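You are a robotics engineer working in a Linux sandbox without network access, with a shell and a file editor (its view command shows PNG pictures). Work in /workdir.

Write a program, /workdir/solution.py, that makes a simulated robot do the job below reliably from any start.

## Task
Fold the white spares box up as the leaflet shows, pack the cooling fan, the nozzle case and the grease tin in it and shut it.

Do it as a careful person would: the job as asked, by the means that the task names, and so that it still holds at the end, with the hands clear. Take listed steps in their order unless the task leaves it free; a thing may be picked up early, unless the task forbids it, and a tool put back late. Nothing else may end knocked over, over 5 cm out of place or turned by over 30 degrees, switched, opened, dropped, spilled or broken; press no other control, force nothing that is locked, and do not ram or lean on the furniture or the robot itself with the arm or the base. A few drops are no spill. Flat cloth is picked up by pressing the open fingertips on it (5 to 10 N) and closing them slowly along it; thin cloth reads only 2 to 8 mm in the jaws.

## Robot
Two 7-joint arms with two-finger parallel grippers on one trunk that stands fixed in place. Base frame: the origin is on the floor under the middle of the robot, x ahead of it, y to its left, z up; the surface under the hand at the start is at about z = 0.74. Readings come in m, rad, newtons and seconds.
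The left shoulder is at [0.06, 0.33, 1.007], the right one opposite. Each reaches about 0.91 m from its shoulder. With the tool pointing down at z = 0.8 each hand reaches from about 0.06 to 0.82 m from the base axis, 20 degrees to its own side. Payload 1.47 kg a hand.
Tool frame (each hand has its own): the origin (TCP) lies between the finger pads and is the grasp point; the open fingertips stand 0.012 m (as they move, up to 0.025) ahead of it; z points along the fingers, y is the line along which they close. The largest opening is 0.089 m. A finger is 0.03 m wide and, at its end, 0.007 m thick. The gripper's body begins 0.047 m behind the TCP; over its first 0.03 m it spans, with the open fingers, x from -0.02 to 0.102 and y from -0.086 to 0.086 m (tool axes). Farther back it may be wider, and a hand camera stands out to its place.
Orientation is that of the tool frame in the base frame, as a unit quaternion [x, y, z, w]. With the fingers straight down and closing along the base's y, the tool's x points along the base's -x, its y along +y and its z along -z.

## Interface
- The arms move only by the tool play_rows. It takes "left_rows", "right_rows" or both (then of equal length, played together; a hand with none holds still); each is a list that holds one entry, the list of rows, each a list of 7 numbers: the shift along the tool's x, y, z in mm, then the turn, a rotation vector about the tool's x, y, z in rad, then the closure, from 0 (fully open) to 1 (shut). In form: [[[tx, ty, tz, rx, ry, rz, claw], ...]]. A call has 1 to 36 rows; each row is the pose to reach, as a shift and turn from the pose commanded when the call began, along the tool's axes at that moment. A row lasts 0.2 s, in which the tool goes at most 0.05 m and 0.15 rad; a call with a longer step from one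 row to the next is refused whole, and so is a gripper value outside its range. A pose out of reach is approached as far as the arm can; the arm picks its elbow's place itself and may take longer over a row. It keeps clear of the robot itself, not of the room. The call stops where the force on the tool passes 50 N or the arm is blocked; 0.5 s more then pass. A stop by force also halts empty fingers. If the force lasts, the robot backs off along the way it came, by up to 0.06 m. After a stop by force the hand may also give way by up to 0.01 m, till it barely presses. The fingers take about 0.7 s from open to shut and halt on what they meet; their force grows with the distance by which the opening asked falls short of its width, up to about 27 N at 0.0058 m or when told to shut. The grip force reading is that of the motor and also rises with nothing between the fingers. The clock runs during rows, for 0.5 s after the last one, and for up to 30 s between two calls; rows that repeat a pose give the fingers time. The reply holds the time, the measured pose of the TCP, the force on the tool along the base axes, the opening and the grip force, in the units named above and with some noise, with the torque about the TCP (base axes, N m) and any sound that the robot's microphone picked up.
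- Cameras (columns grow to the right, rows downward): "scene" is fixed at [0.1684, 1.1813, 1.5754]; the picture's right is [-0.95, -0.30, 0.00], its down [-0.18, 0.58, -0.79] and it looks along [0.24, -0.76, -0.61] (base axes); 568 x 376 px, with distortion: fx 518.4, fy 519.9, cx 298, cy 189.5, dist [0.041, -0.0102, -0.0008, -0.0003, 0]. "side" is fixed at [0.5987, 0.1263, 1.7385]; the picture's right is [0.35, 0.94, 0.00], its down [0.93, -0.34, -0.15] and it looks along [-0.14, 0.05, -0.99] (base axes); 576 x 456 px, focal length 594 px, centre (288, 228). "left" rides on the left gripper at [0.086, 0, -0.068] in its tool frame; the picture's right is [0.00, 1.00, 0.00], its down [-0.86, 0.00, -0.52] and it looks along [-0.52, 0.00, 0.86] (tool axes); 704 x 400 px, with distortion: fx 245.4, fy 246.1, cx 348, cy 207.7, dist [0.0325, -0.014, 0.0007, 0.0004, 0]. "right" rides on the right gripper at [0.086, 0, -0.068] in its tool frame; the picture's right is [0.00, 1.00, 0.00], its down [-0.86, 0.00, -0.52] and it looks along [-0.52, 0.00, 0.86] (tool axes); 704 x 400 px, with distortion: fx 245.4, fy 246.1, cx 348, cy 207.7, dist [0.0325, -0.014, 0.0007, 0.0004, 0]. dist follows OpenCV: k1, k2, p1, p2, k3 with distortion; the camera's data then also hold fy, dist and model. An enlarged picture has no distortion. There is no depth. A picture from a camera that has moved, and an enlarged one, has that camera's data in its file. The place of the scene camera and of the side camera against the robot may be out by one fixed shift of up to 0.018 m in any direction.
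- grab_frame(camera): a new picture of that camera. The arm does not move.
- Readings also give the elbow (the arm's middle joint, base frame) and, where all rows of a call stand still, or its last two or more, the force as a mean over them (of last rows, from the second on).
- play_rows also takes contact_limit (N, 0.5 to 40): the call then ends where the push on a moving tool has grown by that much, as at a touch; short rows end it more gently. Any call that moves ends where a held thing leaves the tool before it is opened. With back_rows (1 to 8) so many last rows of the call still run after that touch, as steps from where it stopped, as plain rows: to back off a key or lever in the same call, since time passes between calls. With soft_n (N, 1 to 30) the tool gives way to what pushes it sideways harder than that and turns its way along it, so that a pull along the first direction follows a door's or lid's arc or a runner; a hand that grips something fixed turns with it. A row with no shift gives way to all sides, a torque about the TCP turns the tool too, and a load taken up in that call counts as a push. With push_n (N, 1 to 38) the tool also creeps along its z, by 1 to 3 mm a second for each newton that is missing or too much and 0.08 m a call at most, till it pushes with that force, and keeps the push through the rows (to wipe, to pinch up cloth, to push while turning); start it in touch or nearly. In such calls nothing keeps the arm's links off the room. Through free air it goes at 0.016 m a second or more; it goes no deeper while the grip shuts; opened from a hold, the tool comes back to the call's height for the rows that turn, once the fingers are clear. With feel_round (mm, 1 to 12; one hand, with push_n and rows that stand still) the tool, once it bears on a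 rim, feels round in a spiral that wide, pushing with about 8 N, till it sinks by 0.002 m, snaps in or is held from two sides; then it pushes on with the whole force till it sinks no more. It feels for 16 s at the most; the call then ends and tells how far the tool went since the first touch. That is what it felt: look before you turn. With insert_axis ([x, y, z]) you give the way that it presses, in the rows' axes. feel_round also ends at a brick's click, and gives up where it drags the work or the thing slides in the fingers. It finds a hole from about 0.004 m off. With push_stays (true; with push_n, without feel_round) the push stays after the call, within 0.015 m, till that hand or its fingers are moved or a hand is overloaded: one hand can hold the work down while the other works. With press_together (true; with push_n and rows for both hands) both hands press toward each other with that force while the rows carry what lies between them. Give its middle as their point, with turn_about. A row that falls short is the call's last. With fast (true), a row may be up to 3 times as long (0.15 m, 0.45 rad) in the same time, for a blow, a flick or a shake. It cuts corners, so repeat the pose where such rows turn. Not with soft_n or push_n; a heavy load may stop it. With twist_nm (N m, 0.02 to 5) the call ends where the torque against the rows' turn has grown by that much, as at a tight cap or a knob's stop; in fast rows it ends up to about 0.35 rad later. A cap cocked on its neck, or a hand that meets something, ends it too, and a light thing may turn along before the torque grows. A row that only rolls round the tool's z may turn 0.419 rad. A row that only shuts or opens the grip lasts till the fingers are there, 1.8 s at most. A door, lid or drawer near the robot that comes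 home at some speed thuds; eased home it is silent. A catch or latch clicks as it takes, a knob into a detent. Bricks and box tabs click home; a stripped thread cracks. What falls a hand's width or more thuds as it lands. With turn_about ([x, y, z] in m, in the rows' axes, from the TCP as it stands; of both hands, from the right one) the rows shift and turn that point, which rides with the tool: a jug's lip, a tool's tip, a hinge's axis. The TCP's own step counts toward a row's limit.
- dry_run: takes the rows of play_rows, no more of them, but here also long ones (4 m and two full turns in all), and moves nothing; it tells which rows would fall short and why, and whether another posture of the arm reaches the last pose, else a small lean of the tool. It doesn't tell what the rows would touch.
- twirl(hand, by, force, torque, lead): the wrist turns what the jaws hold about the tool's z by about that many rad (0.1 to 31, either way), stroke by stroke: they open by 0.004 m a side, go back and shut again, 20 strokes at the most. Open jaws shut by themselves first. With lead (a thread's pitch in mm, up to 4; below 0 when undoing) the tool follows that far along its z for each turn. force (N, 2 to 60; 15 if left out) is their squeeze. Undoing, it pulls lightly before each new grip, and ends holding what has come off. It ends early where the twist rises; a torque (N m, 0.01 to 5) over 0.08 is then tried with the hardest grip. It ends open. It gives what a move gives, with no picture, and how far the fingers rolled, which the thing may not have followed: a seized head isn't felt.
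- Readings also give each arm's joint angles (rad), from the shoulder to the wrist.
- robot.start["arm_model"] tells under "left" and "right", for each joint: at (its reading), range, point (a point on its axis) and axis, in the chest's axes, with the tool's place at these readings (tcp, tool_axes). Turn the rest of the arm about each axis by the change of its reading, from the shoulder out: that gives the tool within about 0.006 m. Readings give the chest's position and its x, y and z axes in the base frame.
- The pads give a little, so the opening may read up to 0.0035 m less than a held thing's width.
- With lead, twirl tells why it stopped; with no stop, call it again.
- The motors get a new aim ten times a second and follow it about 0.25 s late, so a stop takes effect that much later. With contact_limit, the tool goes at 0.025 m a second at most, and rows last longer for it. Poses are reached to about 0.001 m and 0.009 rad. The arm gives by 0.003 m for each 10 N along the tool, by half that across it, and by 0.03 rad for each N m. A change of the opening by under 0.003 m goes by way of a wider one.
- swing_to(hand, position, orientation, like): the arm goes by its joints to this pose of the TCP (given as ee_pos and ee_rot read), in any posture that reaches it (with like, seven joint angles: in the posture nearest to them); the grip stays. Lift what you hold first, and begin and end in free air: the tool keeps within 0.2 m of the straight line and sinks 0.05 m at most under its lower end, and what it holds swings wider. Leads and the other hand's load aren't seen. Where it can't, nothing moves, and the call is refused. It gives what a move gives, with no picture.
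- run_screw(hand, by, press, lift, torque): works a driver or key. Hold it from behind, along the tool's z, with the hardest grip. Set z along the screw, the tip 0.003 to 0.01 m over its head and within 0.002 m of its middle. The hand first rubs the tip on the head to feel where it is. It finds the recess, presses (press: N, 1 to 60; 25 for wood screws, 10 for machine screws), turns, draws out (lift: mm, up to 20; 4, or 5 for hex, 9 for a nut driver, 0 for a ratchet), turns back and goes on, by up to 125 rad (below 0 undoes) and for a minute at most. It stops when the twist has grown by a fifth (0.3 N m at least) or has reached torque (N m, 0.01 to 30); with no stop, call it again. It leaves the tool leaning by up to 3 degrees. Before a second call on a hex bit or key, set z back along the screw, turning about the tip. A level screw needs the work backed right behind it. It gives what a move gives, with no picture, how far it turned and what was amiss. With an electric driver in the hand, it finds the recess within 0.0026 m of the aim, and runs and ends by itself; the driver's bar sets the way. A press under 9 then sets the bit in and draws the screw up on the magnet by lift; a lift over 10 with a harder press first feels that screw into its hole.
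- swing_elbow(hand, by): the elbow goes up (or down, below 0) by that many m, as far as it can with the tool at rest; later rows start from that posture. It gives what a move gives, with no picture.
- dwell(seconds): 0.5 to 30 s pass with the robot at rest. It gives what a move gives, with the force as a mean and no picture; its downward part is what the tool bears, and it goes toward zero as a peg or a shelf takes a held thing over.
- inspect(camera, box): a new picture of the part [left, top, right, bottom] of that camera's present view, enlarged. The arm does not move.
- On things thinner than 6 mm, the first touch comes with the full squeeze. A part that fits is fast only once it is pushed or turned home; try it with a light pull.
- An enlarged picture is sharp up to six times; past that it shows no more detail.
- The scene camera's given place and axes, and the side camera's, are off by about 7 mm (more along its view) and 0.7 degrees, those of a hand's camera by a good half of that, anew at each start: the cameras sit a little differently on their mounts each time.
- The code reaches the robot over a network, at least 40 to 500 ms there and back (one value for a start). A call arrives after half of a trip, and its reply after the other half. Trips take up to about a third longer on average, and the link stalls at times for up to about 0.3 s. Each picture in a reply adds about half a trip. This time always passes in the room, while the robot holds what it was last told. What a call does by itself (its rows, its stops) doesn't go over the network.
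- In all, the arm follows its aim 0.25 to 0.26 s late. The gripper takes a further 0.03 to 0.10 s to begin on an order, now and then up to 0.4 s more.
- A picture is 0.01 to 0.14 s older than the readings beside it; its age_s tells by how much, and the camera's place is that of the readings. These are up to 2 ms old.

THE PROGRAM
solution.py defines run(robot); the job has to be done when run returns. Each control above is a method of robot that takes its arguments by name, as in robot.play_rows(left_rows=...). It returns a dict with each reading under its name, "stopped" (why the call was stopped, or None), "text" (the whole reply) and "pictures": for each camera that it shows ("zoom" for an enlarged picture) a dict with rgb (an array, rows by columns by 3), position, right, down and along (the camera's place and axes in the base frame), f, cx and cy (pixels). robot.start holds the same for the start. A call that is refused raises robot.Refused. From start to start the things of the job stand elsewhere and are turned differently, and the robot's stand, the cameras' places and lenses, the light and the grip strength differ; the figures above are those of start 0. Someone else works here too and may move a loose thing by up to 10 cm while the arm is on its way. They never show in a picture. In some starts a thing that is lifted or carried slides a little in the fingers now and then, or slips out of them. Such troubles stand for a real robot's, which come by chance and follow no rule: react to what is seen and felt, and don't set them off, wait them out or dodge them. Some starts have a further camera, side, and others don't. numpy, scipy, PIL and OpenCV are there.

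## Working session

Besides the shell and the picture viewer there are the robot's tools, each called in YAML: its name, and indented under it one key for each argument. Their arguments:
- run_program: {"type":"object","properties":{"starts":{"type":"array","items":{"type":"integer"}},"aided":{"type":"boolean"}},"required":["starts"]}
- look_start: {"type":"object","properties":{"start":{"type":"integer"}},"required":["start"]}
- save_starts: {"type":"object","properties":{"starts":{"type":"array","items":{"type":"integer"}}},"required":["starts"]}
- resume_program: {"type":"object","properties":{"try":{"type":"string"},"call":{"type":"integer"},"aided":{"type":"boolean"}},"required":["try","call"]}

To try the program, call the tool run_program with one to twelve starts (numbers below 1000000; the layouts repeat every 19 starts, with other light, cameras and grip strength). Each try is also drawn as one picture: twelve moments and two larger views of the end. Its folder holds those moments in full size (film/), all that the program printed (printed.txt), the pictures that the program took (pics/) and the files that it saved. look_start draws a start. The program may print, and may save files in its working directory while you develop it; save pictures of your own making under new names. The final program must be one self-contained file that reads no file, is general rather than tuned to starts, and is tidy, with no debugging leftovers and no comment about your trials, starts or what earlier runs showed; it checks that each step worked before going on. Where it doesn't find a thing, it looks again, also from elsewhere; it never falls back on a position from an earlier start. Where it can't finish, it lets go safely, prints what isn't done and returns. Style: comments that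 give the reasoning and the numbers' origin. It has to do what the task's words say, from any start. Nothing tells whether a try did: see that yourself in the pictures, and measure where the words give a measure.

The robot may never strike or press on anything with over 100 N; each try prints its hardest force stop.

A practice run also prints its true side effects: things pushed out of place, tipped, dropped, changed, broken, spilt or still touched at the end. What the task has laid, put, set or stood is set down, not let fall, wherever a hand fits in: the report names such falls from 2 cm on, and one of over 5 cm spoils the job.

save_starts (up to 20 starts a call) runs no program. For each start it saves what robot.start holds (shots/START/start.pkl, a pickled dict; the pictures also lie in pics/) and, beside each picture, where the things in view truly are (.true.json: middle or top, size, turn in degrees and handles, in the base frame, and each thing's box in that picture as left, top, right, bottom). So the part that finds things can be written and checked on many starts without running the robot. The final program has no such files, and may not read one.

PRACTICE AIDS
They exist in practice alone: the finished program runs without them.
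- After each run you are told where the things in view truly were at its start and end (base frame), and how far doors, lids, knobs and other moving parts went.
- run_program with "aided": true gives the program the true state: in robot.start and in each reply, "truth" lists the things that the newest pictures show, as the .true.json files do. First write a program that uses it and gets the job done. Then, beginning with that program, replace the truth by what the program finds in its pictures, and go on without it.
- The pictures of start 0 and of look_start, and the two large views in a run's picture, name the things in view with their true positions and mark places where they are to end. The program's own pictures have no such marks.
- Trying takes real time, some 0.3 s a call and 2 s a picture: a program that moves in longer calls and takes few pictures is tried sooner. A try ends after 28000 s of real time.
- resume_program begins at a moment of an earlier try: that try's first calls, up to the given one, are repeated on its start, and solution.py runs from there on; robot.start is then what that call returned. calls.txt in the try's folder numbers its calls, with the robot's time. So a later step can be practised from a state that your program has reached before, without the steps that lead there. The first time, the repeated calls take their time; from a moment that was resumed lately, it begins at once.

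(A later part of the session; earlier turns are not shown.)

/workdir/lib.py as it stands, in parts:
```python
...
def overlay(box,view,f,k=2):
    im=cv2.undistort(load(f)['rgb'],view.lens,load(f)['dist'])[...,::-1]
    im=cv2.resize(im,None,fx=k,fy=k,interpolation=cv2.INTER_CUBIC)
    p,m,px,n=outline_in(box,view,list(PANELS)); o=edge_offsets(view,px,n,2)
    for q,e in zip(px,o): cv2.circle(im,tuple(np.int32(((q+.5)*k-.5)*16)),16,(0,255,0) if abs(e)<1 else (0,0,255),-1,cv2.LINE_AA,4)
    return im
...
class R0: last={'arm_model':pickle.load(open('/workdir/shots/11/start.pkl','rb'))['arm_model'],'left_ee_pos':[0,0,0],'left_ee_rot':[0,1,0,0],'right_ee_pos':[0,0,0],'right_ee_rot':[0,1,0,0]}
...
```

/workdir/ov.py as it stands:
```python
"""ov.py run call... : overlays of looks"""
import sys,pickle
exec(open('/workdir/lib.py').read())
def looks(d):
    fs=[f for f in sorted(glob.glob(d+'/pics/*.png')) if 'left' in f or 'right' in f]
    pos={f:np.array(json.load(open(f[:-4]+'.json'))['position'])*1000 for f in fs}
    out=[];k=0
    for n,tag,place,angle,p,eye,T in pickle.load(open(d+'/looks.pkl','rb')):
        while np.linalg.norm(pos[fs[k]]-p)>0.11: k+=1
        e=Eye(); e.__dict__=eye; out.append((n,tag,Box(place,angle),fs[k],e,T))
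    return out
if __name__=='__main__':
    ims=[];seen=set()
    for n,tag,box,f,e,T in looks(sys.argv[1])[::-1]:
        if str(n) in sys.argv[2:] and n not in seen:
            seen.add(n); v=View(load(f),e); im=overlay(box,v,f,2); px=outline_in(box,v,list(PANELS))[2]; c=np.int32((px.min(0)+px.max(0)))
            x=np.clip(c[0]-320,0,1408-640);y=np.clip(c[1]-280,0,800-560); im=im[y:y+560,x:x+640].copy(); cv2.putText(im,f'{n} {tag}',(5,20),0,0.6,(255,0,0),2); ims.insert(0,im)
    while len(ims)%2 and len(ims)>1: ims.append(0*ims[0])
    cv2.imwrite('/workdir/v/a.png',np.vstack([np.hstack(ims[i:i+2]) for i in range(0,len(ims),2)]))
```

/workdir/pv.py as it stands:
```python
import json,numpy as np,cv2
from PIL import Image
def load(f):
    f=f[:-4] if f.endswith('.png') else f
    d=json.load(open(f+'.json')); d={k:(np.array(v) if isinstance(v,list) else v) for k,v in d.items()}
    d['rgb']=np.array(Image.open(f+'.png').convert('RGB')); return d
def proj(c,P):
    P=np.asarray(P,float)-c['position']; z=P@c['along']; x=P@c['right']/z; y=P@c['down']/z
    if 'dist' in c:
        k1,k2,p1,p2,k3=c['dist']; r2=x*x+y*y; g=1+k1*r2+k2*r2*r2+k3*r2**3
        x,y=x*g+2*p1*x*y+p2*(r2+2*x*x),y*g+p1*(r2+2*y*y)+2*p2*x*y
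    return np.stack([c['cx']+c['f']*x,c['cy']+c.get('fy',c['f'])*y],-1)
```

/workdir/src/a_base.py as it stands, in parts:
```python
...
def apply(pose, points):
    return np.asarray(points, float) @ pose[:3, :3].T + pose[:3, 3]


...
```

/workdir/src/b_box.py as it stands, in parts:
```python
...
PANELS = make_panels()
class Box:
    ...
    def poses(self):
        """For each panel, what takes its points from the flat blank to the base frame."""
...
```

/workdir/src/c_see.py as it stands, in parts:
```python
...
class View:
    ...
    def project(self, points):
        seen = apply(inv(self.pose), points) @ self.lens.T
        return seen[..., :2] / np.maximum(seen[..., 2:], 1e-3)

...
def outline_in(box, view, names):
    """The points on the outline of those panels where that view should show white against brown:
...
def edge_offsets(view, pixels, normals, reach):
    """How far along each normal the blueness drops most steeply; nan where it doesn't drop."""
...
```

run_program:
  starts: [0,3,7,11,13,16]
  aided: true

```text
start 0: the program ran to its end; ended at 538 s after 162 calls; force stops 0; side effects: none; picture: runs/051_start0/film.png
truly, at the start (base frame, m): white spares box middle [0.535, 0.269, 0.741], turned 14.0 degrees; cooling fan middle [0.458, 0.011, 0.75], turned 165.0 degrees; white spares box inside top [0.534, 0.271, 0.743], turned 14.0 degrees; nozzle case middle [0.419, -0.096, 0.75], turned 26.0 degrees; grease tin middle [0.587, -0.072, 0.75], turned -88.0 degrees; white spares box left back ear middle [0.397, 0.345, 0.741], turned to 0.0 degrees (shut 90.0, open 0.0); white spares box left side middle [0.422, 0.242, 0.741], turned to 0.0 degrees (shut 90.0, open 0.0); white spares box back wall middle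 [0.51, 0.372, 0.741], turned to -0.0 degrees (shut 90.0, open 0.0); white spares box left lid wing middle [0.382, 0.449, 0.741], turned to 0.0 degrees (shut 90.0, open 0.0); white spares box left front ear middle [0.447, 0.137, 0.741], turned to -0.0 degrees (shut 90.0, open 0.0); white spares box lid middle [0.486, 0.471, 0.741], turned to 0.0 degrees (shut 90.0, open 0.0); white spares box front wall middle [0.56, 0.166, 0.741], turned to -0.0 degrees (shut 90.0, open 0.0); white spares box wall top middle [0.566, 0.139, 0.741], turned to -0.0 degrees (shut 90.0, open 0.0); white spares box right back ear middle [0.622, 0.399, 0.741], turned to 0.0 degrees (shut 90.0, open 0.0); white spares box right side middle [0.648, 0.297, 0.741], turned to 0.0 degrees (shut 90.0, open 0.0); white spares box inner wall middle [0.573, 0.112, 0.741], turned to 0.0 degrees (shut 90.0, open 0.0)
truly, at the end (base frame, m): white spares box middle [0.466, 0.254, 0.741], turned -13.0 degrees; cooling fan middle [0.458, 0.011, 0.75], turned 165.0 degrees; white spares box inside top [0.467, 0.256, 0.743], turned -13.0 degrees; nozzle case middle [0.419, -0.096, 0.75], turned 26.0 degrees; grease tin middle [0.587, -0.072, 0.75], turned -88.0 degrees; white spares box left back ear middle [0.417, 0.343, 0.769], turned to 96.3 degrees (shut 90.0, open 0.0); white spares box left lid wing middle [0.409, 0.483, 0.742], turned to 0.1 degrees (shut 90.0, open 0.0); white spares box left side middle [0.374, 0.275, 0.766], turned to 82.7 degrees (shut 90.0, open 0.0); white spares box lid middle [0.511, 0.457, 0.742], turned to -0.0 degrees (shut 90.0, open 0.0); white spares box back wall middle [0.489, 0.358, 0.742], turned to 0.0 degrees (shut 90.0, open 0.0); white spares box lid flap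 middle [0.533, 0.551, 0.742], turned to 0.1 degrees (shut 90.0, open 0.0); white spares box right back ear middle [0.551, 0.312, 0.771], turned to 98.0 degrees (shut 90.0, open 0.0); white spares box left front ear middle [0.339, 0.175, 0.764], turned to -24.6 degrees (shut 90.0, open 0.0)
truly, parts that move: white spares box left back ear turns from 90 (shut) to 0 (open) degrees: 0 at the start, -46.5 to 161.1 on the way, 96.3 at the end; white spares box left side turns from 90 (shut) to 0 (open) degrees: 0 at the start, 0 to 151.1 on the way, 82.7 at the end; white spares box back wall turns from 90 (shut) to 0 (open) degrees: -0 at the start, -0.1 to 0.3 on the way, 0 at the end; white spares box left lid wing turns from 90 (shut) to 0 (open) degrees: 0 at the start, 0 to 0.2 on the way, 0.1 at the end; white spares box left front ear turns from 90 (shut) to 0 (open) degrees: -0 at the start, -46.5 to -0 on the way, -24.6 at the end; white spares box lid turns from 90 (shut) to 0 (open) degrees: 0 at the start, -0.3 to 0 on the way, -0 at the end; white spares box front wall turns from 90 (shut) to 0 (open) degrees: -0 at the start, -0 to 0.2 on the way, 0.1 at the end; white spares box wall top turns from 90 (shut) to 0 (open) degrees: -0 at the start, -0 to 0.1 on the way, 0.1 at the end
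Stopped, as the right front ear does not stay in. Not done: turning the ears in, locking the front wall, folding the wings and the flap, raising the back wall, packing the spares, shutting the lid.

start 3: the program ran to its end; ended at 860 s after 317 calls; force stops 0; side effects: none; picture: runs/051_start3/film.png
truly, at the start (base frame, m): white spares box middle [0.534, 0.033, 0.741], turned 8.0 degrees; cooling fan middle [0.575, -0.216, 0.75], turned 9.0 degrees; white spares box inside top [0.533, 0.035, 0.743], turned 8.0 degrees; nozzle case middle [0.407, -0.176, 0.75], turned 15.0 degrees; grease tin middle [0.728, -0.105, 0.75], turned 44.0 degrees; white spares box back wall middle [0.519, 0.138, 0.741], turned to -0.0 degrees (shut 90.0, open 0.0); white spares box lid middle [0.506, 0.238, 0.741], turned to 0.0 degrees (shut 90.0, open 0.0); white spares box right back ear middle [0.634, 0.153, 0.741], turned to 0.0 degrees (shut 90.0, open 0.0); white spares box right lid wing middle [0.61, 0.256, 0.741], turned to 0.0 degrees (shut 90.0, open 0.0); white spares box left back ear middle [0.404, 0.122, 0.741], turned to 0.0 degrees (shut 90.0, open 0.0); white spares box left lid wing middle [0.4, 0.227, 0.741], turned to 0.0 degrees (shut 90.0, open 0.0); white spares box lid flap middle [0.492, 0.334, 0.741], turned to 0.0 degrees (shut 90.0, open 0.0); white spares box inner wall middle [0.556, -0.127, 0.741], turned to 0.0 degrees (shut 90.0, open 0.0); white spares box right side middle [0.649, 0.049, 0.741], turned to 0.0 degrees (shut 90.0, open 0.0); white spares box left side middle [0.419, 0.017, 0.741], turned to 0.0 degrees (shut 90.0, open 0.0); white spares box wall top middle [0.552, -0.1, 0.741], turned to -0.0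 degrees (shut 90.0, open 0.0)
truly, at the end (base frame, m): white spares box middle [0.525, 0.028, 0.741], turned 7.0 degrees; cooling fan middle [0.568, 0.001, 0.753], turned 8.0 degrees; white spares box inside top [0.525, 0.029, 0.743], turned 7.0 degrees; nozzle case middle [0.488, 0.02, 0.753], turned -83.0 degrees; grease tin middle [0.728, -0.105, 0.75], turned 44.0 degrees; white spares box lid flap middle [0.496, 0.253, 0.893], turned to 67.6 degrees (shut 90.0, open 0.0); white spares box left lid wing middle [0.42, 0.182, 0.84], turned to 98.1 degrees (shut 90.0, open 0.0); white spares box lid middle [0.503, 0.203, 0.824], turned to -0.4 degrees (shut 90.0, open 0.0)
truly, parts that move: white spares box back wall turns from 90 (shut) to 0 (open) degrees: -0 at the start, -0.2 to 90.8 on the way, 41.4 at the end; white spares box lid turns from 90 (shut) to 0 (open) degrees: 0 at the start, -0.4 to 13.4 on the way, -0.4 at the end; white spares box right back ear turns from 90 (shut) to 0 (open) degrees: 0 at the start, -26.7 to 164.1 on the way, 97.2 at the end; white spares box right lid wing turns from 90 (shut) to 0 (open) degrees: 0 at the start, 0 to 167 on the way, 100.2 at the end; white spares box left back ear turns from 90 (shut) to 0 (open) degrees: 0 at the start, -42.5 to 164.9 on the way, 98.3 at the end; white spares box left lid wing turns from 90 (shut) to 0 (open) degrees: 0 at the start, 0 to 163.7 on the way, 98.1 at the end; white spares box lid flap turns from 90 (shut) to 0 (open) degrees: 0 at the start, 0 to 131.8 on the way, 67.6 at the end; white spares box inner wall turns from 90 (shut) to 0 (open) degrees: 0 at the start, 0 to 108.4 on the way, 89.8 at the end
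Trying again, as the right hand did not get to [ 728. -106.  847.].
Trying again, as the right hand did not get to [ 728. -106.  847.].
Trying again, as the right hand did not get to [ 728. -105.  847.].
Trying again, as the right hand did not get to [ 728. -106.  847.].
Trying again, as the right hand did not get to [ 728. -106.  847.].
Trying again, as the right hand did not get to [ 728. -106.  847.].
Trying again, as the right hand did not get to [ 728. -107.  847.].
Trying again, as the right hand did not get to [ 728. -106.  847.].
Trying again, as the right hand did not get to [ 728. -106.  847.].
Trying again, as the right hand did not get to [ 728. -105.  847.].
Trying again, as the right hand did not get to [ 728. -106.  847.].
Trying again, as the right hand did not get to [ 728. -106.  847.].
Trying again, as the right hand did not get to [ 728. -106.  847.].
Stopped, as not all the spares are in the box. Not done: packing the spares, shutting the lid.

start 7: the program ran to its end; ended at 254 s after 114 calls; force stops 0; side effects: none; picture: runs/051_start7/film.png
truly, at the start (base frame, m): white spares box middle [0.358, 0.106, 0.741], turned -19.0 degrees; cooling fan middle [0.328, -0.163, 0.75], turned -169.0 degrees; white spares box inside top [0.359, 0.108, 0.743], turned -19.0 degrees; nozzle case middle [0.463, -0.193, 0.75], turned -66.0 degrees; grease tin middle [0.553, -0.102, 0.75], turned 126.0 degrees; white spares box right side middle [0.468, 0.067, 0.741], turned to 0.0 degrees (shut 90.0, open 0.0); white spares box back wall middle [0.394, 0.206, 0.741], turned to -0.0 degrees (shut 90.0, open 0.0); white spares box front wall middle [0.323, 0.006, 0.741], turned to -0.0 degrees (shut 90.0, open 0.0); white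 spares box left side middle [0.249, 0.145, 0.741], turned to 0.0 degrees (shut 90.0, open 0.0); white spares box wall top middle [0.314, -0.02, 0.741], turned to -0.0 degrees (shut 90.0, open 0.0); white spares box right back ear middle [0.503, 0.167, 0.741], turned to 0.0 degrees (shut 90.0, open 0.0); white spares box right front ear middle [0.432, -0.034, 0.741], turned to -0.0 degrees (shut 90.0, open 0.0); white spares box inner wall middle [0.304, -0.046, 0.741], turned to 0.0 degrees (shut 90.0, open 0.0); white spares box left back ear middle [0.284, 0.245, 0.741], turned to 0.0 degrees (shut 90.0, open 0.0); white spares box left front ear middle [0.213, 0.044, 0.741], turned to -0.0 degrees (shut 90.0, open 0.0); white spares box lid middle [0.427, 0.302, 0.741], turned to 0.0 degrees (shut 90.0, open 0.0)
truly, at the end (base frame, m): white spares box middle [0.442, 0.082, 0.741], turned -21.0 degrees; cooling fan middle [0.328, -0.163, 0.75], turned -169.0 degrees; white spares box inside top [0.443, 0.083, 0.743], turned -21.0 degrees; nozzle case middle [0.463, -0.193, 0.75], turned -66.0 degrees; grease tin middle [0.553, -0.102, 0.75], turned 126.0 degrees; white spares box left lid wing middle [0.417, 0.316, 0.742], turned to 0.1 degrees (shut 90.0, open 0.0); white spares box left back ear middle [0.371, 0.221, 0.742], turned to 0.1 degrees (shut 90.0, open 0.0); white spares box lid flap middle [0.549, 0.366, 0.742], turned to 0.1 degrees (shut 90.0, open 0.0); white spares box lid middle [0.515, 0.276, 0.741], turned to 0.0 degrees (shut 90.0, open 0.0)
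truly, parts that move: white spares box right side turns from 90 (shut) to 0 (open) degrees: 0 at the start, 0 to 0.1 on the way, 0 at the end; white spares box back wall turns from 90 (shut) to 0 (open) degrees: -0 at the start, -0.1 to -0 on the way, -0 at the end; white spares box front wall turns from 90 (shut) to 0 (open) degrees: -0 at the start, -0 to -0 on the way, 0 at the end; white spares box left side turns from 90 (shut) to 0 (open) degrees: 0 at the start, 0 to 1.4 on the way, 0 at the end; white spares box wall top turns from 90 (shut) to 0 (open) degrees: -0 at the start, -0 to 0.2 on the way, 0.2 at the end; white spares box right back ear turns from 90 (shut) to 0 (open) degrees: 0 at the start, 0 to 0 on the way, 0 at the end; white spares box right front ear turns from 90 (shut) to 0 (open) degrees: -0 at the start, -0 to 0.1 on the way, 0.1 at the end; white spares box inner wall turns from 90 (shut) to 0 (open) degrees: 0 at the start, 0 to 0 on the way, -0 at the end
Trying again, as the edge slipped off the finger.
Trying again, as the edge slipped off the finger.
Trying again, as the edge slipped off the finger.
Trying again, as the edge slipped off the finger.
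Trying again, as the edge slipped off the finger.
Stopped, as the left side does not stay up. Not done: folding the sides up, turning the ears in, locking the front wall, folding the wings and the flap, raising the back wall, packing the spares, shutting the lid.

start 11: the program ran to its end; ended at 924 s after 315 calls; force stops 0; side effects: none; picture: runs/051_start11/film.png
truly, at the start (base frame, m): white spares box middle [0.421, 0.008, 0.741], turned 1.0 degrees; cooling fan middle [0.449, -0.218, 0.75], turned 128.0 degrees; white spares box inside top [0.421, 0.01, 0.743], turned 1.0 degrees; nozzle case middle [0.314, -0.221, 0.75], turned -115.0 degrees; grease tin middle [0.62, -0.158, 0.75], turned -40.0 degrees; white spares box back wall middle [0.42, 0.114, 0.741], turned to -0.0 degrees (shut 90.0, open 0.0); white spares box right side middle [0.538, 0.009, 0.741], turned to 0.0 degrees (shut 90.0, open 0.0); white spares box right back ear middle [0.536, 0.115, 0.741], turned to 0.0 degrees (shut 90.0, open 0.0); white spares box lid middle [0.419, 0.215, 0.741], turned to 0.0 degrees (shut 90.0, open 0.0); white spares box front wall middle [0.423, -0.098, 0.741], turned to -0.0 degrees (shut 90.0, open 0.0); white spares box left side middle [0.305, 0.007, 0.741], turned to 0.0 degrees (shut 90.0, open 0.0); white spares box left back ear middle [0.304, 0.113, 0.741], turned to 0.0 degrees (shut 90.0, open 0.0); leaflet middle [0.703, 0.144, 0.873], turned -89.0 degrees; white spares box right lid wing middle [0.525, 0.219, 0.741], turned to 0.0 degrees (shut 90.0, open 0.0); white spares box right front ear middle [0.539, -0.098, 0.741], turned to -0.0 degrees (shut 90.0, open 0.0); white spares box wall top middle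 [0.423, -0.126, 0.741], turned to -0.0 degrees (shut 90.0, open 0.0)
truly, at the end (base frame, m): white spares box middle [0.41, 0.033, 0.741], turned -1.0 degrees; cooling fan middle [0.45, 0.001, 0.753], turned 89.0 degrees; white spares box inside top [0.41, 0.034, 0.743], turned -1.0 degrees; nozzle case middle [0.37, 0.035, 0.753], turned -91.0 degrees; grease tin middle [0.452, 0.065, 0.753], turned -71.0 degrees; white spares box lid flap middle [0.412, 0.113, 0.941], turned to 55.6 degrees (shut 90.0, open 0.0); white spares box lid middle [0.412, 0.138, 0.855], turned to 45.5 degrees (shut 90.0, open 0.0); white spares box left lid wing middle [0.327, 0.122, 0.857], turned to 97.0 degrees (shut 90.0, open 0.0)
truly, parts that move: white spares box back wall turns from 90 (shut) to 0 (open) degrees: -0 at the start, -0.2 to 90.8 on the way, 71.3 at the end; white spares box right side turns from 90 (shut) to 0 (open) degrees: 0 at the start, 0 to 146.1 on the way, 89.4 at the end; white spares box right back ear turns from 90 (shut) to 0 (open) degrees: 0 at the start, -27.8 to 164.7 on the way, 90.6 at the end; white spares box lid turns from 90 (shut) to 0 (open) degrees: 0 at the start, -0.3 to 83 on the way, 45.5 at the end; white spares box front wall turns from 90 (shut) to 0 (open) degrees: -0 at the start, -0 to 90.9 on the way, 89.4 at the end; white spares box left side turns from 90 (shut) to 0 (open) degrees: 0 at the start, 0 to 149.7 on the way, 90.4 at the end; white spares box left back ear turns from 90 (shut) to 0 (open) degrees: 0 at the start, -41 to 162 on the way, 90.1 at the end; white spares box right lid wing turns from 90 (shut) to 0 (open) degrees: 0 at the start, 0 to 170 on the way, 102.1 at the end
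Trying again, as the cooling fan is not between the fingers.
The box is folded, packed and shut.

start 13: the program ran to its end; ended at 610 s after 196 calls; force stops 0; side effects: none; picture: runs/051_start13/film.png
truly, at the start (base frame, m): white spares box middle [0.37, 0.273, 0.741], turned -36.0 degrees; cooling fan middle [0.278, -0.05, 0.75], turned -24.0 degrees; white spares box inside top [0.371, 0.274, 0.743], turned -36.0 degrees; nozzle case middle [0.529, -0.1, 0.75], turned 139.0 degrees; grease tin middle [0.415, -0.005, 0.75], turned 0.0 degrees; white spares box right back ear middle [0.526, 0.291, 0.741], turned to 0.0 degrees (shut 90.0, open 0.0); white spares box back wall middle [0.432, 0.359, 0.741], turned to -0.0 degrees (shut 90.0, open 0.0); white spares box right side middle [0.465, 0.205, 0.741], turned to 0.0 degrees (shut 90.0, open 0.0); white spares box right lid wing middle [0.579, 0.382, 0.741], turned to 0.0 degrees (shut 90.0, open 0.0); white spares box lid middle [0.491, 0.441, 0.741], turned to 0.0 degrees (shut 90.0, open 0.0); white spares box left back ear middle [0.338, 0.426, 0.741], turned to 0.0 degrees (shut 90.0, open 0.0); white spares box right front ear middle [0.402, 0.118, 0.741], turned to -0.0 degrees (shut 90.0, open 0.0); white spares box left side middle [0.276, 0.34, 0.741], turned to 0.0 degrees (shut 90.0, open 0.0); white spares box front wall middle [0.308, 0.186, 0.741], turned to -0.0 degrees (shut 90.0, open 0.0); white spares box left lid wing middle [0.407, 0.505, 0.741], turned to 0.0 degrees (shut 90.0, open 0.0); leaflet middle [0.742, 0.233, 0.873], turned -95.0 degrees
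truly, at the end (base frame, m): white spares box middle [0.43, 0.239, 0.741], turned -13.0 degrees; cooling fan middle [0.278, -0.05, 0.75], turned -24.0 degrees; white spares box inside top [0.431, 0.241, 0.743], turned -13.0 degrees; nozzle case middle [0.529, -0.1, 0.75], turned 139.0 degrees; grease tin middle [0.415, -0.005, 0.75], turned 0.0 degrees; white spares box left lid wing middle [0.373, 0.468, 0.742], turned to 0.1 degrees (shut 90.0, open 0.0); white spares box left back ear middle [0.385, 0.326, 0.765], turned to 97.2 degrees (shut 90.0, open 0.0); white spares box lid middle [0.476, 0.441, 0.742], turned to -0.0 degrees (shut 90.0, open 0.0); white spares box left side middle [0.342, 0.259, 0.766], turned to 91.3 degrees (shut 90.0, open 0.0); white spares box back wall middle [0.454, 0.343, 0.742], turned to 0.0 degrees (shut 90.0, open 0.0); white spares box lid flap middle [0.497, 0.535, 0.742], turned to 0.1 degrees (shut 90.0, open 0.0); white spares box right back ear middle [0.51, 0.298, 0.767], turned to 97.0 degrees (shut 90.0, open 0.0); white spares box right lid wing middle [0.58, 0.421, 0.742], turned to 0.2 degrees (shut 90.0, open 0.0); white spares box left front ear middle [0.353, 0.176, 0.765], turned to 90.0 degrees (shut 90.0, open 0.0); white spares box inner wall middle [0.41, 0.15, 0.802], turned to 33.1 degrees (shut 90.0, open 0.0)
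truly, parts that move: white spares box right back ear turns from 90 (shut) to 0 (open) degrees: 0 at the start, -28 to 163.5 on the way, 97 at the end; white spares box back wall turns from 90 (shut) to 0 (open) degrees: -0 at the start, -0.2 to 0.4 on the way, 0 at the end; white spares box right side turns from 90 (shut) to 0 (open) degrees: 0 at the start, 0 to 146.8 on the way, 88.2 at the end; white spares box right lid wing turns from 90 (shut) to 0 (open) degrees: 0 at the start, 0 to 0.2 on the way, 0.2 at the end; white spares box lid turns from 90 (shut) to 0 (open) degrees: 0 at the start, -0.4 to 0.1 on the way, -0 at the end; white spares box left back ear turns from 90 (shut) to 0 (open) degrees: 0 at the start, -50.8 to 163 on the way, 97.2 at the end; white spares box right front ear turns from 90 (shut) to 0 (open) degrees: -0 at the start, -28 to 165.7 on the way, 88.9 at the end; white spares box left side turns from 90 (shut) to 0 (open) degrees: 0 at the start, 0 to 152.3 on the way, 91.3 at the end
Trying again, as the right hand was stopped in row 6 (right hand): the held thing left the tool; the commanded pose is now the measured one.
Trying again, as the right hand was stopped in row 6 (right hand): the held thing left the tool; the commanded pose is now the measured one.
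Trying again, as the inner wall jams.
Stopped, as the front wall does not lock. Not done: locking the front wall, folding the wings and the flap, raising the back wall, packing the spares, shutting the lid.

start 16: the program ran to its end; ended at 930 s after 328 calls; force stops 1, the hardest at 50 N; side effects: none; picture: runs/051_start16/film.png
truly, at the start (base frame, m): white spares box middle [0.371, 0.209, 0.741], turned 17.0 degrees; cooling fan middle [0.299, -0.161, 0.75], turned -93.0 degrees; white spares box inside top [0.37, 0.21, 0.743], turned 17.0 degrees; nozzle case middle [0.431, -0.111, 0.75], turned -46.0 degrees; grease tin middle [0.25, -0.042, 0.75], turned 33.0 degrees; white spares box inner wall middle [0.417, 0.054, 0.741], turned to 0.0 degrees (shut 90.0, open 0.0); white spares box wall top middle [0.409, 0.08, 0.741], turned to -0.0 degrees (shut 90.0, open 0.0); white spares box right side middle [0.482, 0.242, 0.741], turned to 0.0 degrees (shut 90.0, open 0.0); white spares box back wall middle [0.341, 0.31, 0.741], turned to -0.0 degrees (shut 90.0, open 0.0); white spares box front wall middle [0.401, 0.107, 0.741], turned to -0.0 degrees (shut 90.0, open 0.0); white spares box right back ear middle [0.452, 0.343, 0.741], turned to 0.0 degrees (shut 90.0, open 0.0); white spares box left front ear middle [0.29, 0.072, 0.741], turned to -0.0 degrees (shut 90.0, open 0.0); white spares box right front ear middle [0.513, 0.139, 0.741], turned to -0.0 degrees (shut 90.0, open 0.0); white spares box left side middle [0.26, 0.175, 0.741], turned to 0.0 degrees (shut 90.0, open 0.0); white spares box left back ear middle [0.23, 0.277, 0.741], turned to 0.0 degrees (shut 90.0, open 0.0); leaflet middle [0.695, 0.274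, 0.873], turned -76.0 degrees
truly, at the end (base frame, m): white spares box middle [0.504, 0.044, 0.741], turned 22.0 degrees; cooling fan middle [0.552, 0.029, 0.753], turned -67.0 degrees; white spares box inside top [0.503, 0.045, 0.743], turned 22.0 degrees; nozzle case middle [0.467, 0.026, 0.753], turned -67.0 degrees; grease tin middle [0.528, 0.086, 0.753], turned 25.0 degrees
truly, parts that move: white spares box inner wall turns from 90 (shut) to 0 (open) degrees: 0 at the start, 0 to 109.8 on the way, 88.3 at the end; white spares box wall top turns from 90 (shut) to 0 (open) degrees: -0 at the start, -0 to 98.5 on the way, 90.9 at the end; white spares box right side turns from 90 (shut) to 0 (open) degrees: 0 at the start, 0 to 152.8 on the way, 91.3 at the end; white spares box back wall turns from 90 (shut) to 0 (open) degrees: -0 at the start, -2 to 90.8 on the way, 87.6 at the end; white spares box front wall turns from 90 (shut) to 0 (open) degrees: -0 at the start, -0 to 91 on the way, 89.4 at the end; white spares box right back ear turns from 90 (shut) to 0 (open) degrees: 0 at the start, -52.7 to 164.4 on the way, 94.2 at the end; white spares box left front ear turns from 90 (shut) to 0 (open) degrees: -0 at the start, -35.2 to 164 on the way, 89.6 at the end; white spares box right front ear turns from 90 (shut) to 0 (open) degrees: -0 at the start, -52.7 to 167.8 on the way, 89.6 at the end
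The box is folded, packed and shut.
```

```bash
cd /workdir; cut -c1-210 runs/051_start7/log.txt | head -90
```

```text
===== survey call 0 t 0.0 [ 0.8 -0.3 -0.1  2.  -0.   1.4 -2.5] [ 2.  -0.7 -1.5  1.8 -0.7  1.4 -2.6]
17 t42 survey [(402, 412), (357, 386), (361, 389), (389, 413), (336, 378), (341, 356)] [ 0.3  0.  -0.1  1.4 -3.7 -2.9] [-0.2  0.6  0.2  0.3  0.9 -3.5] 
===== fold_sides call 17 t 41.6 [-0.1 -0.6 -0.2  2.2 -0.1  1.5 -0.3] [ 0.5 -0.8 -0.6  2.2 -0.4  1.7  0. ]
20 t61 look right -150 0 383/385 [359.  105.5 -19.6] err [ 1.  -0.5 -0.6] 
   spares nc [ 463.2 -193.8  114.2] err [ 0.2 -0.8] cf [ 327.2 -165.8   99.5] err [-0.8 -2.8] gt [ 552.5 -103.6  180. ] err [-0.5 -1.6] | unseen []
20 t61 ease 0.04 goal [418.  98.  -9.] 
23 t77 look right None 0 215/242 [360.1 105.7 -19.7] err [ 2.1 -0.3 -0.7] 
28 t91 drag to [-4.2  2.6 13.1] [-6.5  0.2 13.9] 
33 t101 look right -150 0 297/301 [402.8 101.2 -13.6] err [ 0.8 -0.8  0.4] 
   spares gt [ 552.6 -103.6  180. ] err [-0.4 -1.6] | unseen ['nc', 'cf']
33 t101 ease 0.6 goal None 
36 t109 look right None 0 311/341 [403.2 101.8 -13.6] err [ 1.2 -0.2  0.4] 
   TEXT right hand out of reach, approached as far as the arm can: row 1 (row 1: joint 1 at its end (1 is at the shoulder); short by 0.0 m and 0.0 rad)
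   TEXT right hand out of reach, approached as far as the arm can: row 1 (row 1: joint 1 at its end (1 is at the shoulder); short by 0.0 m and 0.0 rad)
   TEXT right hand out of reach, approached as far as the arm can: row 1 (row 1: joint 1 at its end (1 is at the shoulder); short by 0.0 m and 0.0 rad)
   TEXT right hand out of reach, approached as far as the arm can: row 1 (row 1: joint 1 at its end (1 is at the shoulder); short by 0.0 m and 0.0 rad)
44 t124 look left 130 0 315/329 [402.6 100.1 -13.7] err [ 0.6 -1.9  0.3] 
44 t124 hold [ 0.1 -4.   1.4] [-0.8 -1.2  3.9] 
   TEXT right hand out of reach, approached as far as the arm can: row 1 (row 1: joint 1 at its end (1 is at the shoulder); short by 0.003 m and 0.0 rad)
   TEXT right hand out of reach, approached as far as the arm can: row 1 (row 1: joint 1 at its end (1 is at the shoulder); short by 0.002 m and 0.0 rad)
   TEXT right hand out of reach, approached as far as the arm can: row 1 (row 1: joint 1 at its end (1 is at the shoulder); short by 0.003 m and 0.0 rad)
50 t133 landed [-56.    0.7] [-1.4  0.5  5.2] 
51 t136 edge [-48.3   0.6] [-5.9  0.7  6.2] 
52 t137 lift [-39.6   7.1] [-0.6  0.2  0. ] 
53 t139 roll [-29.5  10.2] [-0.4  1.   1.7] 
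54 t142 up [-15.6  37.6] [ 0.5 -0.4 -0.6] 
57 t146 look left 130 0 337/365 [407.6  97.9 -14.6] err [ 0.6 -2.1 -0.6] 
   TEXT right hand out of reach, approached as far as the arm can: row 1 (row 1: joint 1 at its end (1 is at the shoulder); short by 0.002 m and 0.0 rad)
   TEXT right hand out of reach, approached as far as the arm can: row 1 (row 1: joint 1 at its end (1 is at the shoulder); short by 0.002 m and 0.0 rad)
   TEXT right hand out of reach, approached as far as the arm can: row 1 (row 1: joint 1 at its end (1 is at the shoulder); short by 0.002 m and 0.0 rad)
63 t156 landed [-56.5   0.6] [-1.5  0.4  5.2] 
64 t158 edge [-46.6   0.5] [-4.2  0.3  5.8] 
65 t160 lift [-37.8   8.2] [0.3 0.4 0. ] 
66 t162 roll [-26.3  11.4] [-3.3  0.9  6.2] 
67 t164 up [-12.8  37.2] [-0.1 -0.8 -0.3] 
70 t169 look left 130 0 331/360 [415.3  95.4 -15.5] err [ 0.3 -1.6 -0.5] 
   TEXT right hand out of reach, approached as far as the arm can: row 1 (row 1: joint 1 at its end (1 is at the shoulder); short by 0.002 m and 0.0 rad)
   TEXT right hand out of reach, approached as far as the arm can: row 1 (row 1: joint 1 at its end (1 is at the shoulder); short by 0.002 m and 0.0 rad)
   TEXT right hand out of reach, approached as far as the arm can: row 1 (row 1: joint 1 at its end (1 is at the shoulder); short by 0.002 m and 0.0 rad)
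76 t179 landed [-55.2   0.3] [-1.5 -0.1  5.4] 
77 t181 edge [-46.7   0.6] [-6.4  1.2  7.9] 
78 t184 edge [-36.9   0.8] [-3.6  1.6  2.2] 
79 t185 lift [-27.8   7.4] [-0.2  0.1  0.2] 
80 t187 roll [-18.6  10.6] [-1.5  0.7  4.5] 
81 t189 up [-5.1 36.8] [ 0.  -0.5  1.2] 
84 t194 look left 130 0 318/355 [430.6  88.5 -17.5] err [ 0.6 -1.5 -0.5] 
   TEXT right hand out of reach, approached as far as the arm can: row 1 (row 1: joint 1 at its end (1 is at the shoulder); short by 0.002 m and 0.0 rad)
   TEXT right hand out of reach, approached as far as the arm can: row 1 (row 1: joint 1 at its end (1 is at the shoulder); short by 0.002 m and 0.0 rad)
   TEXT right hand out of reach, approached as far as the arm can: row 1 (row 1: joint 1 at its end (1 is at the shoulder); short by 0.002 m and 0.0 rad)
90 t204 landed [-56.8   0.3] [-0.5  0.9  4.3] 
91 t207 edge [-48.3   0.4] [-5.   0.2  6.8] 
92 t209 lift [-38.1   7.8] [-0.3  0.7 -0.1] 
93 t210 roll [-25.6  11.5] [-3.   0.5  6.1] 
94 t213 up [-10.9  36.8] [ 0.4 -0.8  0.1] 
97 t217 look left 130 0 335/364 [435.9  84.8 -18.8] err [-0.1 -1.2  0.2] 
   TEXT right hand out of reach, approached as far as the arm can: row 1 (row 1: joint 1 at its end (1 is at the shoulder); short by 0.003 m and 0.0 rad)
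   TEXT right hand out of reach, approached as far as the arm can: row 1 (row 1: joint 1 at its end (1 is at the shoulder); short by 0.002 m and 0.0 rad)
   TEXT right hand out of reach, approached as far as the arm can: row 1 (row 1: joint 1 at its end (1 is at the shoulder); short by 0.003 m and 0.0 rad)
103 t228 landed [-55.7   0.4] [-1.6 -0.3  6.2] 
104 t230 edge [-45.5   0.6] [-5.9 -0.3  6.6] 
105 t232 lift [-37.    8.1] [0.2 0.4 0.1] 
106 t234 roll [-23.1  11.5] [-1.3  1.   4.5] 
107 t236 up [-10.3  38.6] [ 0.4 -1.  -0.4] 
110 t241 look left 130 0 320/357 [442.7  80.1 -20.7] err [ 0.7 -1.9  0.3] 
===== end call 110 t 240.7 [ 1.9  0.6 -1.9  2.1  0.6  1.3  1.1] [ 3.1 -0.5 -2.3  2.5  0.  -0.2  0.8]
```

```bash
cd /workdir && sed -n 14,34p runs/051_start7/joints.txt | sed 's/L \[.*R/R/' | cut -c1-150; python - <<'E'
exec(open('lib.py').read())
for s in ('left','right'):
    m=R0.last['arm_model'][s]; print(s,np.degrees(m['range']).round().tolist()); print(np.round(np.array(m['point'])*1000).tolist()); print(np.round(m['axis'],2).tolist(), np.degrees(m['at']))
E
```

```text
21 t73.5 play_ R [309 -37 970] [ 157   38 -119  131   34   74  130] [ -71 -224 1250]
22 t77.3 play_ R [326  12 856] [127   9 -75 134  12  45  63] [  66 -250 1295]
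24 t80.0 play_ R [326  12 856] [127   9 -75 134  12  45  63] [  64 -253 1294]
25 t82.2 play_ R [326  12 857] [127   9 -75 134  12  45  63] [  64 -253 1294]
26 t84.9 play_ R [325  13 775] [107  23 -53 135  34  35  48] [  55 -178 1265]
27 t87.1 play_ R [325  13 767] [106  25 -51 135  35  35  47] [  59 -174 1260]
28 t90.7 play_ R [412   2 767] [ 87  30 -45 124  36  39  26] [ 105 -150 1240]
29 t92.7 play_ R [412   3 767] [ 87  30 -45 124  36  39  26] [ 105 -150 1240]
30 t94.7 play_ R [414   1 844] [ 96  21 -55 123  24  47  33] [  88 -194 1268]
31 t98.9 play_ R [366 -47 971] [ 99 -17 -52 127 -15  65 157] [ 110 -376 1298]
32 t101.2 swing R [368 -46 970] [ 141   35 -111  125   34   73  117] [ -30 -198 1255]
34 t104.9 play_ R [368 -46 970] [ 141   35 -111  125   34   73  117] [ -30 -198 1255]
35 t108.7 play_ R [388  37 871] [ 152   -7 -104  142   39   13   23] [ 127 -308 1297]
37 t112.2 play_ R [386  33 770] [ 176  -28 -133  145    2   -8   46] [ 234 -307 1249]
38 t113.2 play_ R [386  32 768] [ 176  -28 -134  145    2   -9   45] [ 233 -305 1249]
39 t114.2 play_ R [386  31 766] [ 176  -29 -134  145    2   -9   45] [ 234 -303 1247]
40 t115.2 play_ R [386  31 766] [ 176  -29 -134  145    2   -9   45] [ 233 -308 1245]
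41 t116.2 play_ R [386  31 766] [ 176  -29 -134  145    2   -9   45] [ 233 -308 1245]
42 t120.0 play_ R [386  31 766] [ 176  -29 -134  145    2   -9   45] [ 233 -308 1245]
43 t123.9 swing R [386  30 766] [ 176  -29 -134  145    2   -9   45] [ 233 -308 1245]
45 t125.6 play_ R [386  30 766] [ 176  -29 -134  145    2   -9   45] [ 233 -308 1245]
left [[-175.0, 175.0], [-116.0, 118.0], [-175.0, 175.0], [-3.0, 181.0], [-175.0, 175.0], [-95.0, 178.0], [-175.0, 175.0]]
[[60.0, 330.0, 0.0], [60.0, 330.0, 0.0], [66.0, 327.0, 293.0], [110.0, 297.0, 292.0], [396.0, 102.0, 234.0], [396.0, 102.0, 234.0], [459.0, 59.0, 137.0]]
[[0.0, 0.0, -1.0], [0.45, 0.89, 0.0], [-0.02, 0.01, -1.0], [0.56, 0.83, -0.0], [-0.77, 0.52, 0.38], [0.56, 0.83, 0.0], [0.0, 0.0, 1.0]] [  26.8    1.4    7.4  110.8   -0.2   67.8 -145.7]
right [[-175.0, 175.0], [-116.0, 118.0], [-175.0, 175.0], [-3.0, 181.0], [-175.0, 175.0], [-95.0, 178.0], [-175.0, 175.0]]
[[60.0, -330.0, 0.0], [60.0, -330.0, 0.0], [43.0, -201.0, 262.0], [93.0, -215.0, 273.0], [413.0, -355.0, 238.0], [413.0, -355.0, 238.0], [479.0, -392.0, 141.0]]
[[0.0, 0.0, 1.0], [0.99, 0.13, 0.0], [-0.06, 0.44, 0.9], [0.33, 0.85, -0.4], [0.84, -0.46, -0.3], [0.48, 0.87, 0.0], [0.0, 0.0, -1.0]] [-82.7 -26.4  64.1 121.2  24.8  72.6 151. ]
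```

```bash
cd /workdir && grep -v "^   TEXT.*reach" runs/051_start0/log.txt | cut -c1-230 | tail -42; grep -c reach runs/051_start*/log.txt
```

```text
56 t145 look right -150 0 294/306 [471.6 257.5 -11.3] err [ 0.6  0.5 -0.3] 
   spares cf [456.2  11.2 166. ] err [-1.8  0.2] | unseen ['nc', 'gt']
56 t145 ease 0.13 goal [458. 258. -15.] 
59 t158 look right None 0 210/241 [471.5 257.1 -11.4] err [ 0.5  0.1 -0.4] 
64 t168 drag to [-3.1  0.8 12.5] [ 5.6 -0.7  8.6] 
68 t175 look right -150 0 293/305 [467.3 258.3 -12.6] err [ 1.3  0.3 -0.6] 
   spares cf [457.2  11.2 164.7] err [-0.8  0.2] | unseen ['nc', 'gt']
68 t175 ease 0.25 goal None 
71 t190 look right None 0 316/335 [466.5 258.5 -12.7] err [ 0.5  0.5 -0.7] 
77 t203 look left 130 0 299/310 [470.8 261.9 -12.4] err [ 1.8  0.9 -0.4] 
77 t203 hold [-2.5 -0.  -0. ] [-0.6 -0.7 31.9] 
81 t211 landed [-57.    0.3] [-1.7 -0.8  6.4] 
82 t213 edge [-49.6   0.6] [-8.  -2.2  6.1] 
83 t215 lift [-48.8   6.4] [-9.  -1.5 -1. ] ls=7
84 t216 roll [-49.4   8.3] [-10.2   0.3  -2. ] 
85 t219 up [-35.6  37.5] [-8.5  2.3  2.7] ls=46
87 t254 held [-4.9 -1.7  6.9] lbe=-46 lfe=-46 ls=151
90 t260 look left 130 0 232/257 [471.5 261.3 -12.9] err [1.5 0.3 0.1] ls 90/90 lfe -45/-25 lbe -24/-25
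95 t270 landed [-57.3  -0. ] [0.2 0.  4.6] lbe=-25 lfe=-25 ls=90
96 t272 edge [-47.3   0.6] [-8.5 -1.1  0.6] 
97 t274 lift [-46.9   5.6] [-8.7 -0.7 -0.8] rs=6
98 t275 roll [-47.5   8.8] [-10.4  -1.1   0. ] rs=9
99 t278 up [-33.9  36.5] [-7.1 -1.8  1.5] rs=45
101 t312 held [-2.5  0.2 12.3] rbe=-28 rfe=-28 rs=147
104 t318 look left 130 0 206/234 [471.2 261.1 -12.4] err [ 1.2 -0.9 -0.4] ls 90/90 lfe -45/-25 lbe -24/-25 rs 87/88 rfe -21/-13 rbe -13/-13
===== fold_ears call 104 t 317.8 [ 1.6  0.4 -1.9  2.1  0.4  1.2  0.9] [0.9 0.7 0.  1.8 1.1 0.2 0.1]
108 t343 ear held [-0.6 -0.7  0. ] rbe=164 rfe=-13 rs=79
111 t348 look left 70 0 253/318 [471.4 261.  -12.5] err [ 0.4 -0.  -0.5] ls 90/90 lfe -45/-25 lbe -25/-25 rs 79/79 rfe -16/-13 rbe 96/98
115 t373 ear held [ 0.4  0.4 -0.3] lbe=161 ls=83 rbe=98
118 t377 look left 70 0 246/312 [471.9 261.7 -12.4] err [ 0.9  0.7 -0.4] ls 83/83 lfe -45/-25 lbe 96/96 rs 79/79 rfe -15/-13 rbe 97/98
123 t390 look left None 0 212/291 [469.1 254.9 -12.7] err [ 1.1 -0.1  0.3] ls 83/83 lfe -45/-25 lbe 96/96 rs 78/79 rfe -15/-13 rbe 98/98
130 t406 look right -110 0 251/320 [468.9 255.6 -12.9] err [0.9 0.6 0.1] ls 82/83 lfe -45/-25 lbe 97/96 rs 79/79 rfe -14/-13 rbe 99/98
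130 t406 hold [ 0.7  0.9 -0.3] [-1.   2.2 29.2] lbe=96
134 t430 ear held [-0.1  0.1 -0.3] rfe=168
137 t435 look right -70 0 243/334 [468.7 255.5 -12.9] err [0.7 0.5 0.1] ls 82/83 lfe -45/-25 lbe 97/96 rs 79/79 rfe 87/101 rbe 99/98
141 t460 ear held [-0.5 -0.   0.6] rfe=165
144 t465 look right -70 0 244/338 [468.6 255.6 -12.9] err [0.6 0.6 0.1] ls 82/83 lfe -45/-25 lbe 97/96 rs 78/79 rfe 87/101 rbe 100/98
148 t491 ear held [-0.1 -0.3  0. ] 
151 t496 look right -70 0 244/334 [468.6 255.5 -12.9] err [0.6 0.5 0.1] ls 82/83 lfe -45/-25 lbe 97/96 rs 78/78 rfe 80/101 rbe 101/98
155 t520 ear held [-0.4 -0.2  0.5] 
158 t525 look right -70 0 248/336 [468.7 255.9 -12.9] err [0.7 0.9 0.1] ls 82/83 lfe -44/-25 lbe 97/96 rs 78/78 rfe 81/101 rbe 101/98
===== end call 158 t 525.1 [ 2.2 -0.5 -2.3  2.3  0.2  0.7 -0.5] [ 1.4  0.8 -0.9  1.   0.6  1.5  2.4]
runs/051_start0/log.txt:0
runs/051_start11/log.txt:0
runs/051_start13/log.txt:0
runs/051_start16/log.txt:0
runs/051_start3/log.txt:13
runs/051_start7/log.txt:19
```

```bash
cd /workdir && python ov.py runs/051_start0 130 137 151 118; cat > t14.py <<'E'
import sys,re,numpy as np,glob
for d in sys.argv[1:]:
    out={}
    for l in open(d+'/joints.txt'):
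        g=[np.array(x.split(),int) for x in re.findall(r'\[([^\]]*)\]',l)]
        for s,(p,q,e) in zip('LR',(g[:3],g[3:])):
            for j in (0,2,4,6):
                if abs(q[j])>160: out.setdefault(f'{s}{j+1}',[]).append((int(l.split()[0]),q[j],p[2]-740))
    print(d)
    for k,v in sorted(out.items()):
        runs=[];
        for n,q,z in v:
            if runs and n-runs[-1][1]<=3: runs[-1][1]=n;runs[-1][2]=max(runs[-1][2],q,key=abs);runs[-1][3]=min(runs[-1][3],z)
            else: runs.append([n,n,q,z])
        print('  ',k,' '.join('%d-%d:%d(z%d)'%tuple(r) for r in runs))
E
python t14.py runs/051_*
```

```text
runs/051_start0
   L7 1-10:-175(z349)
runs/051_start11
   L1 78-78:161(z93)
   L7 3-10:-175(z352)
   R1 138-148:176(z28) 281-285:175(z30)
   R7 281-285:170(z30)
runs/051_start13
   L7 3-10:-166(z350)
   R7 18-21:-175(z230)
runs/051_start16
   L7 3-10:-175(z349)
runs/051_start3
   L7 3-10:-175(z349)
   R1 229-233:176(z29)
runs/051_start7
   L7 3-10:-172(z352)
   R1 37-109:176(z26)
```

View /workdir/v/a.png

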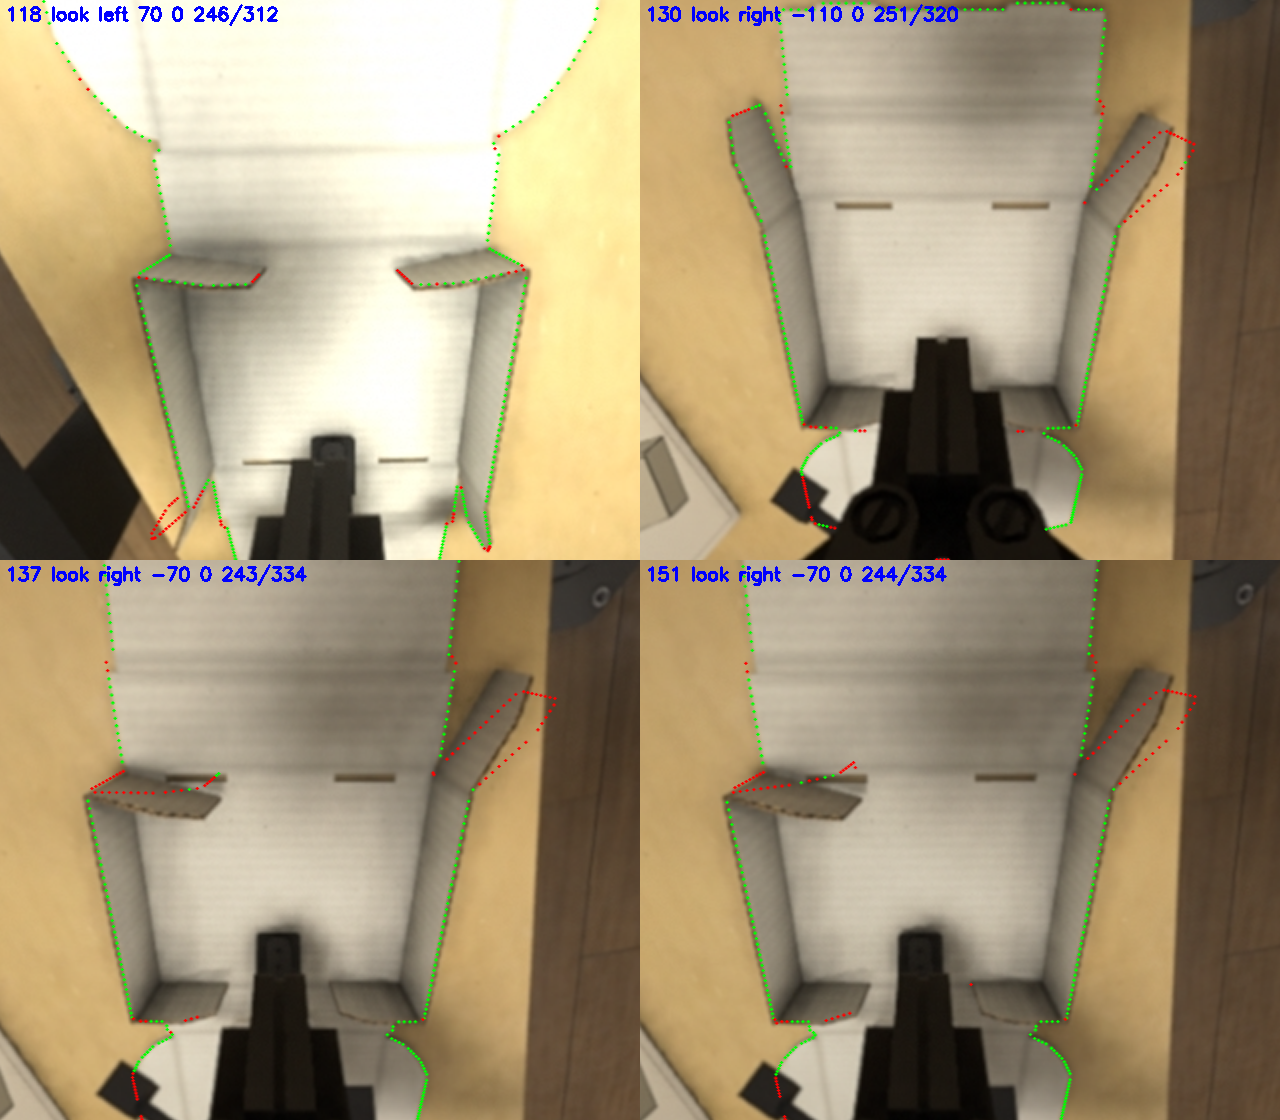

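```bash
cd /workdir && cat > t15.py <<'E'
import sys; exec(open('ov.py').read().split("if __name__")[0])
d,call,name=sys.argv[1],int(sys.argv[2]),sys.argv[3]
n,tag,box,f,e,T=[l for l in looks(d) if l[0]==call][-1]; v=View(load(f),e)
for a in range(*map(int,sys.argv[4:7])):
    box.angle[name]=a; p,m,px,nr=outline_in(box,v,[name]); o=edge_offsets(v,px,nr,2.5)
    print(a,len(o),np.isfinite(o).sum(),np.sum(np.where(np.isfinite(o),1-(o/3)**2,-0.3)).round(1))
box.angle[name]=T[name]['now'] if name in T else float(sys.argv[7]); c=v.project(apply(box.poses()[name],np.r_[PANELS[name].corners.mean(0),0])).astype(int)
crop=lambda im:cv2.resize(im[c[1]-40:c[1]+40,c[0]-50:c[0]+50],None,fx=5,fy=5,interpolation=cv2.INTER_NEAREST)
g=lambda a,lo,hi:cv2.cvtColor(np.uint8(np.clip(np.nan_to_num((a-lo)/(hi-lo)),0,1)*255),cv2.COLOR_GRAY2BGR)
cv2.imwrite('v/a.png',np.hstack([crop(g(v.colours[...,0],-.1,.55)),crop(g(v.colours[...,2],-1.2,.3)),overlay(box,v,f,5)[5*(c[1]-40):5*(c[1]+40),5*(c[0]-50):5*(c[0]+50)]]))
E
python t15.py runs/051_start0 137 "right front ear" 78 112 3 101
```

```text
78 29 9 -0.7
81 30 11 0.7
84 31 10 -0.2
87 31 12 2.2
90 31 9 -1.6
93 31 7 -3.3
96 29 6 -3.6
99 24 6 -1.7
102 24 6 -1.5
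105 25 8 -0.1
108 25 7 -1.5
111 25 6 -1.9
```

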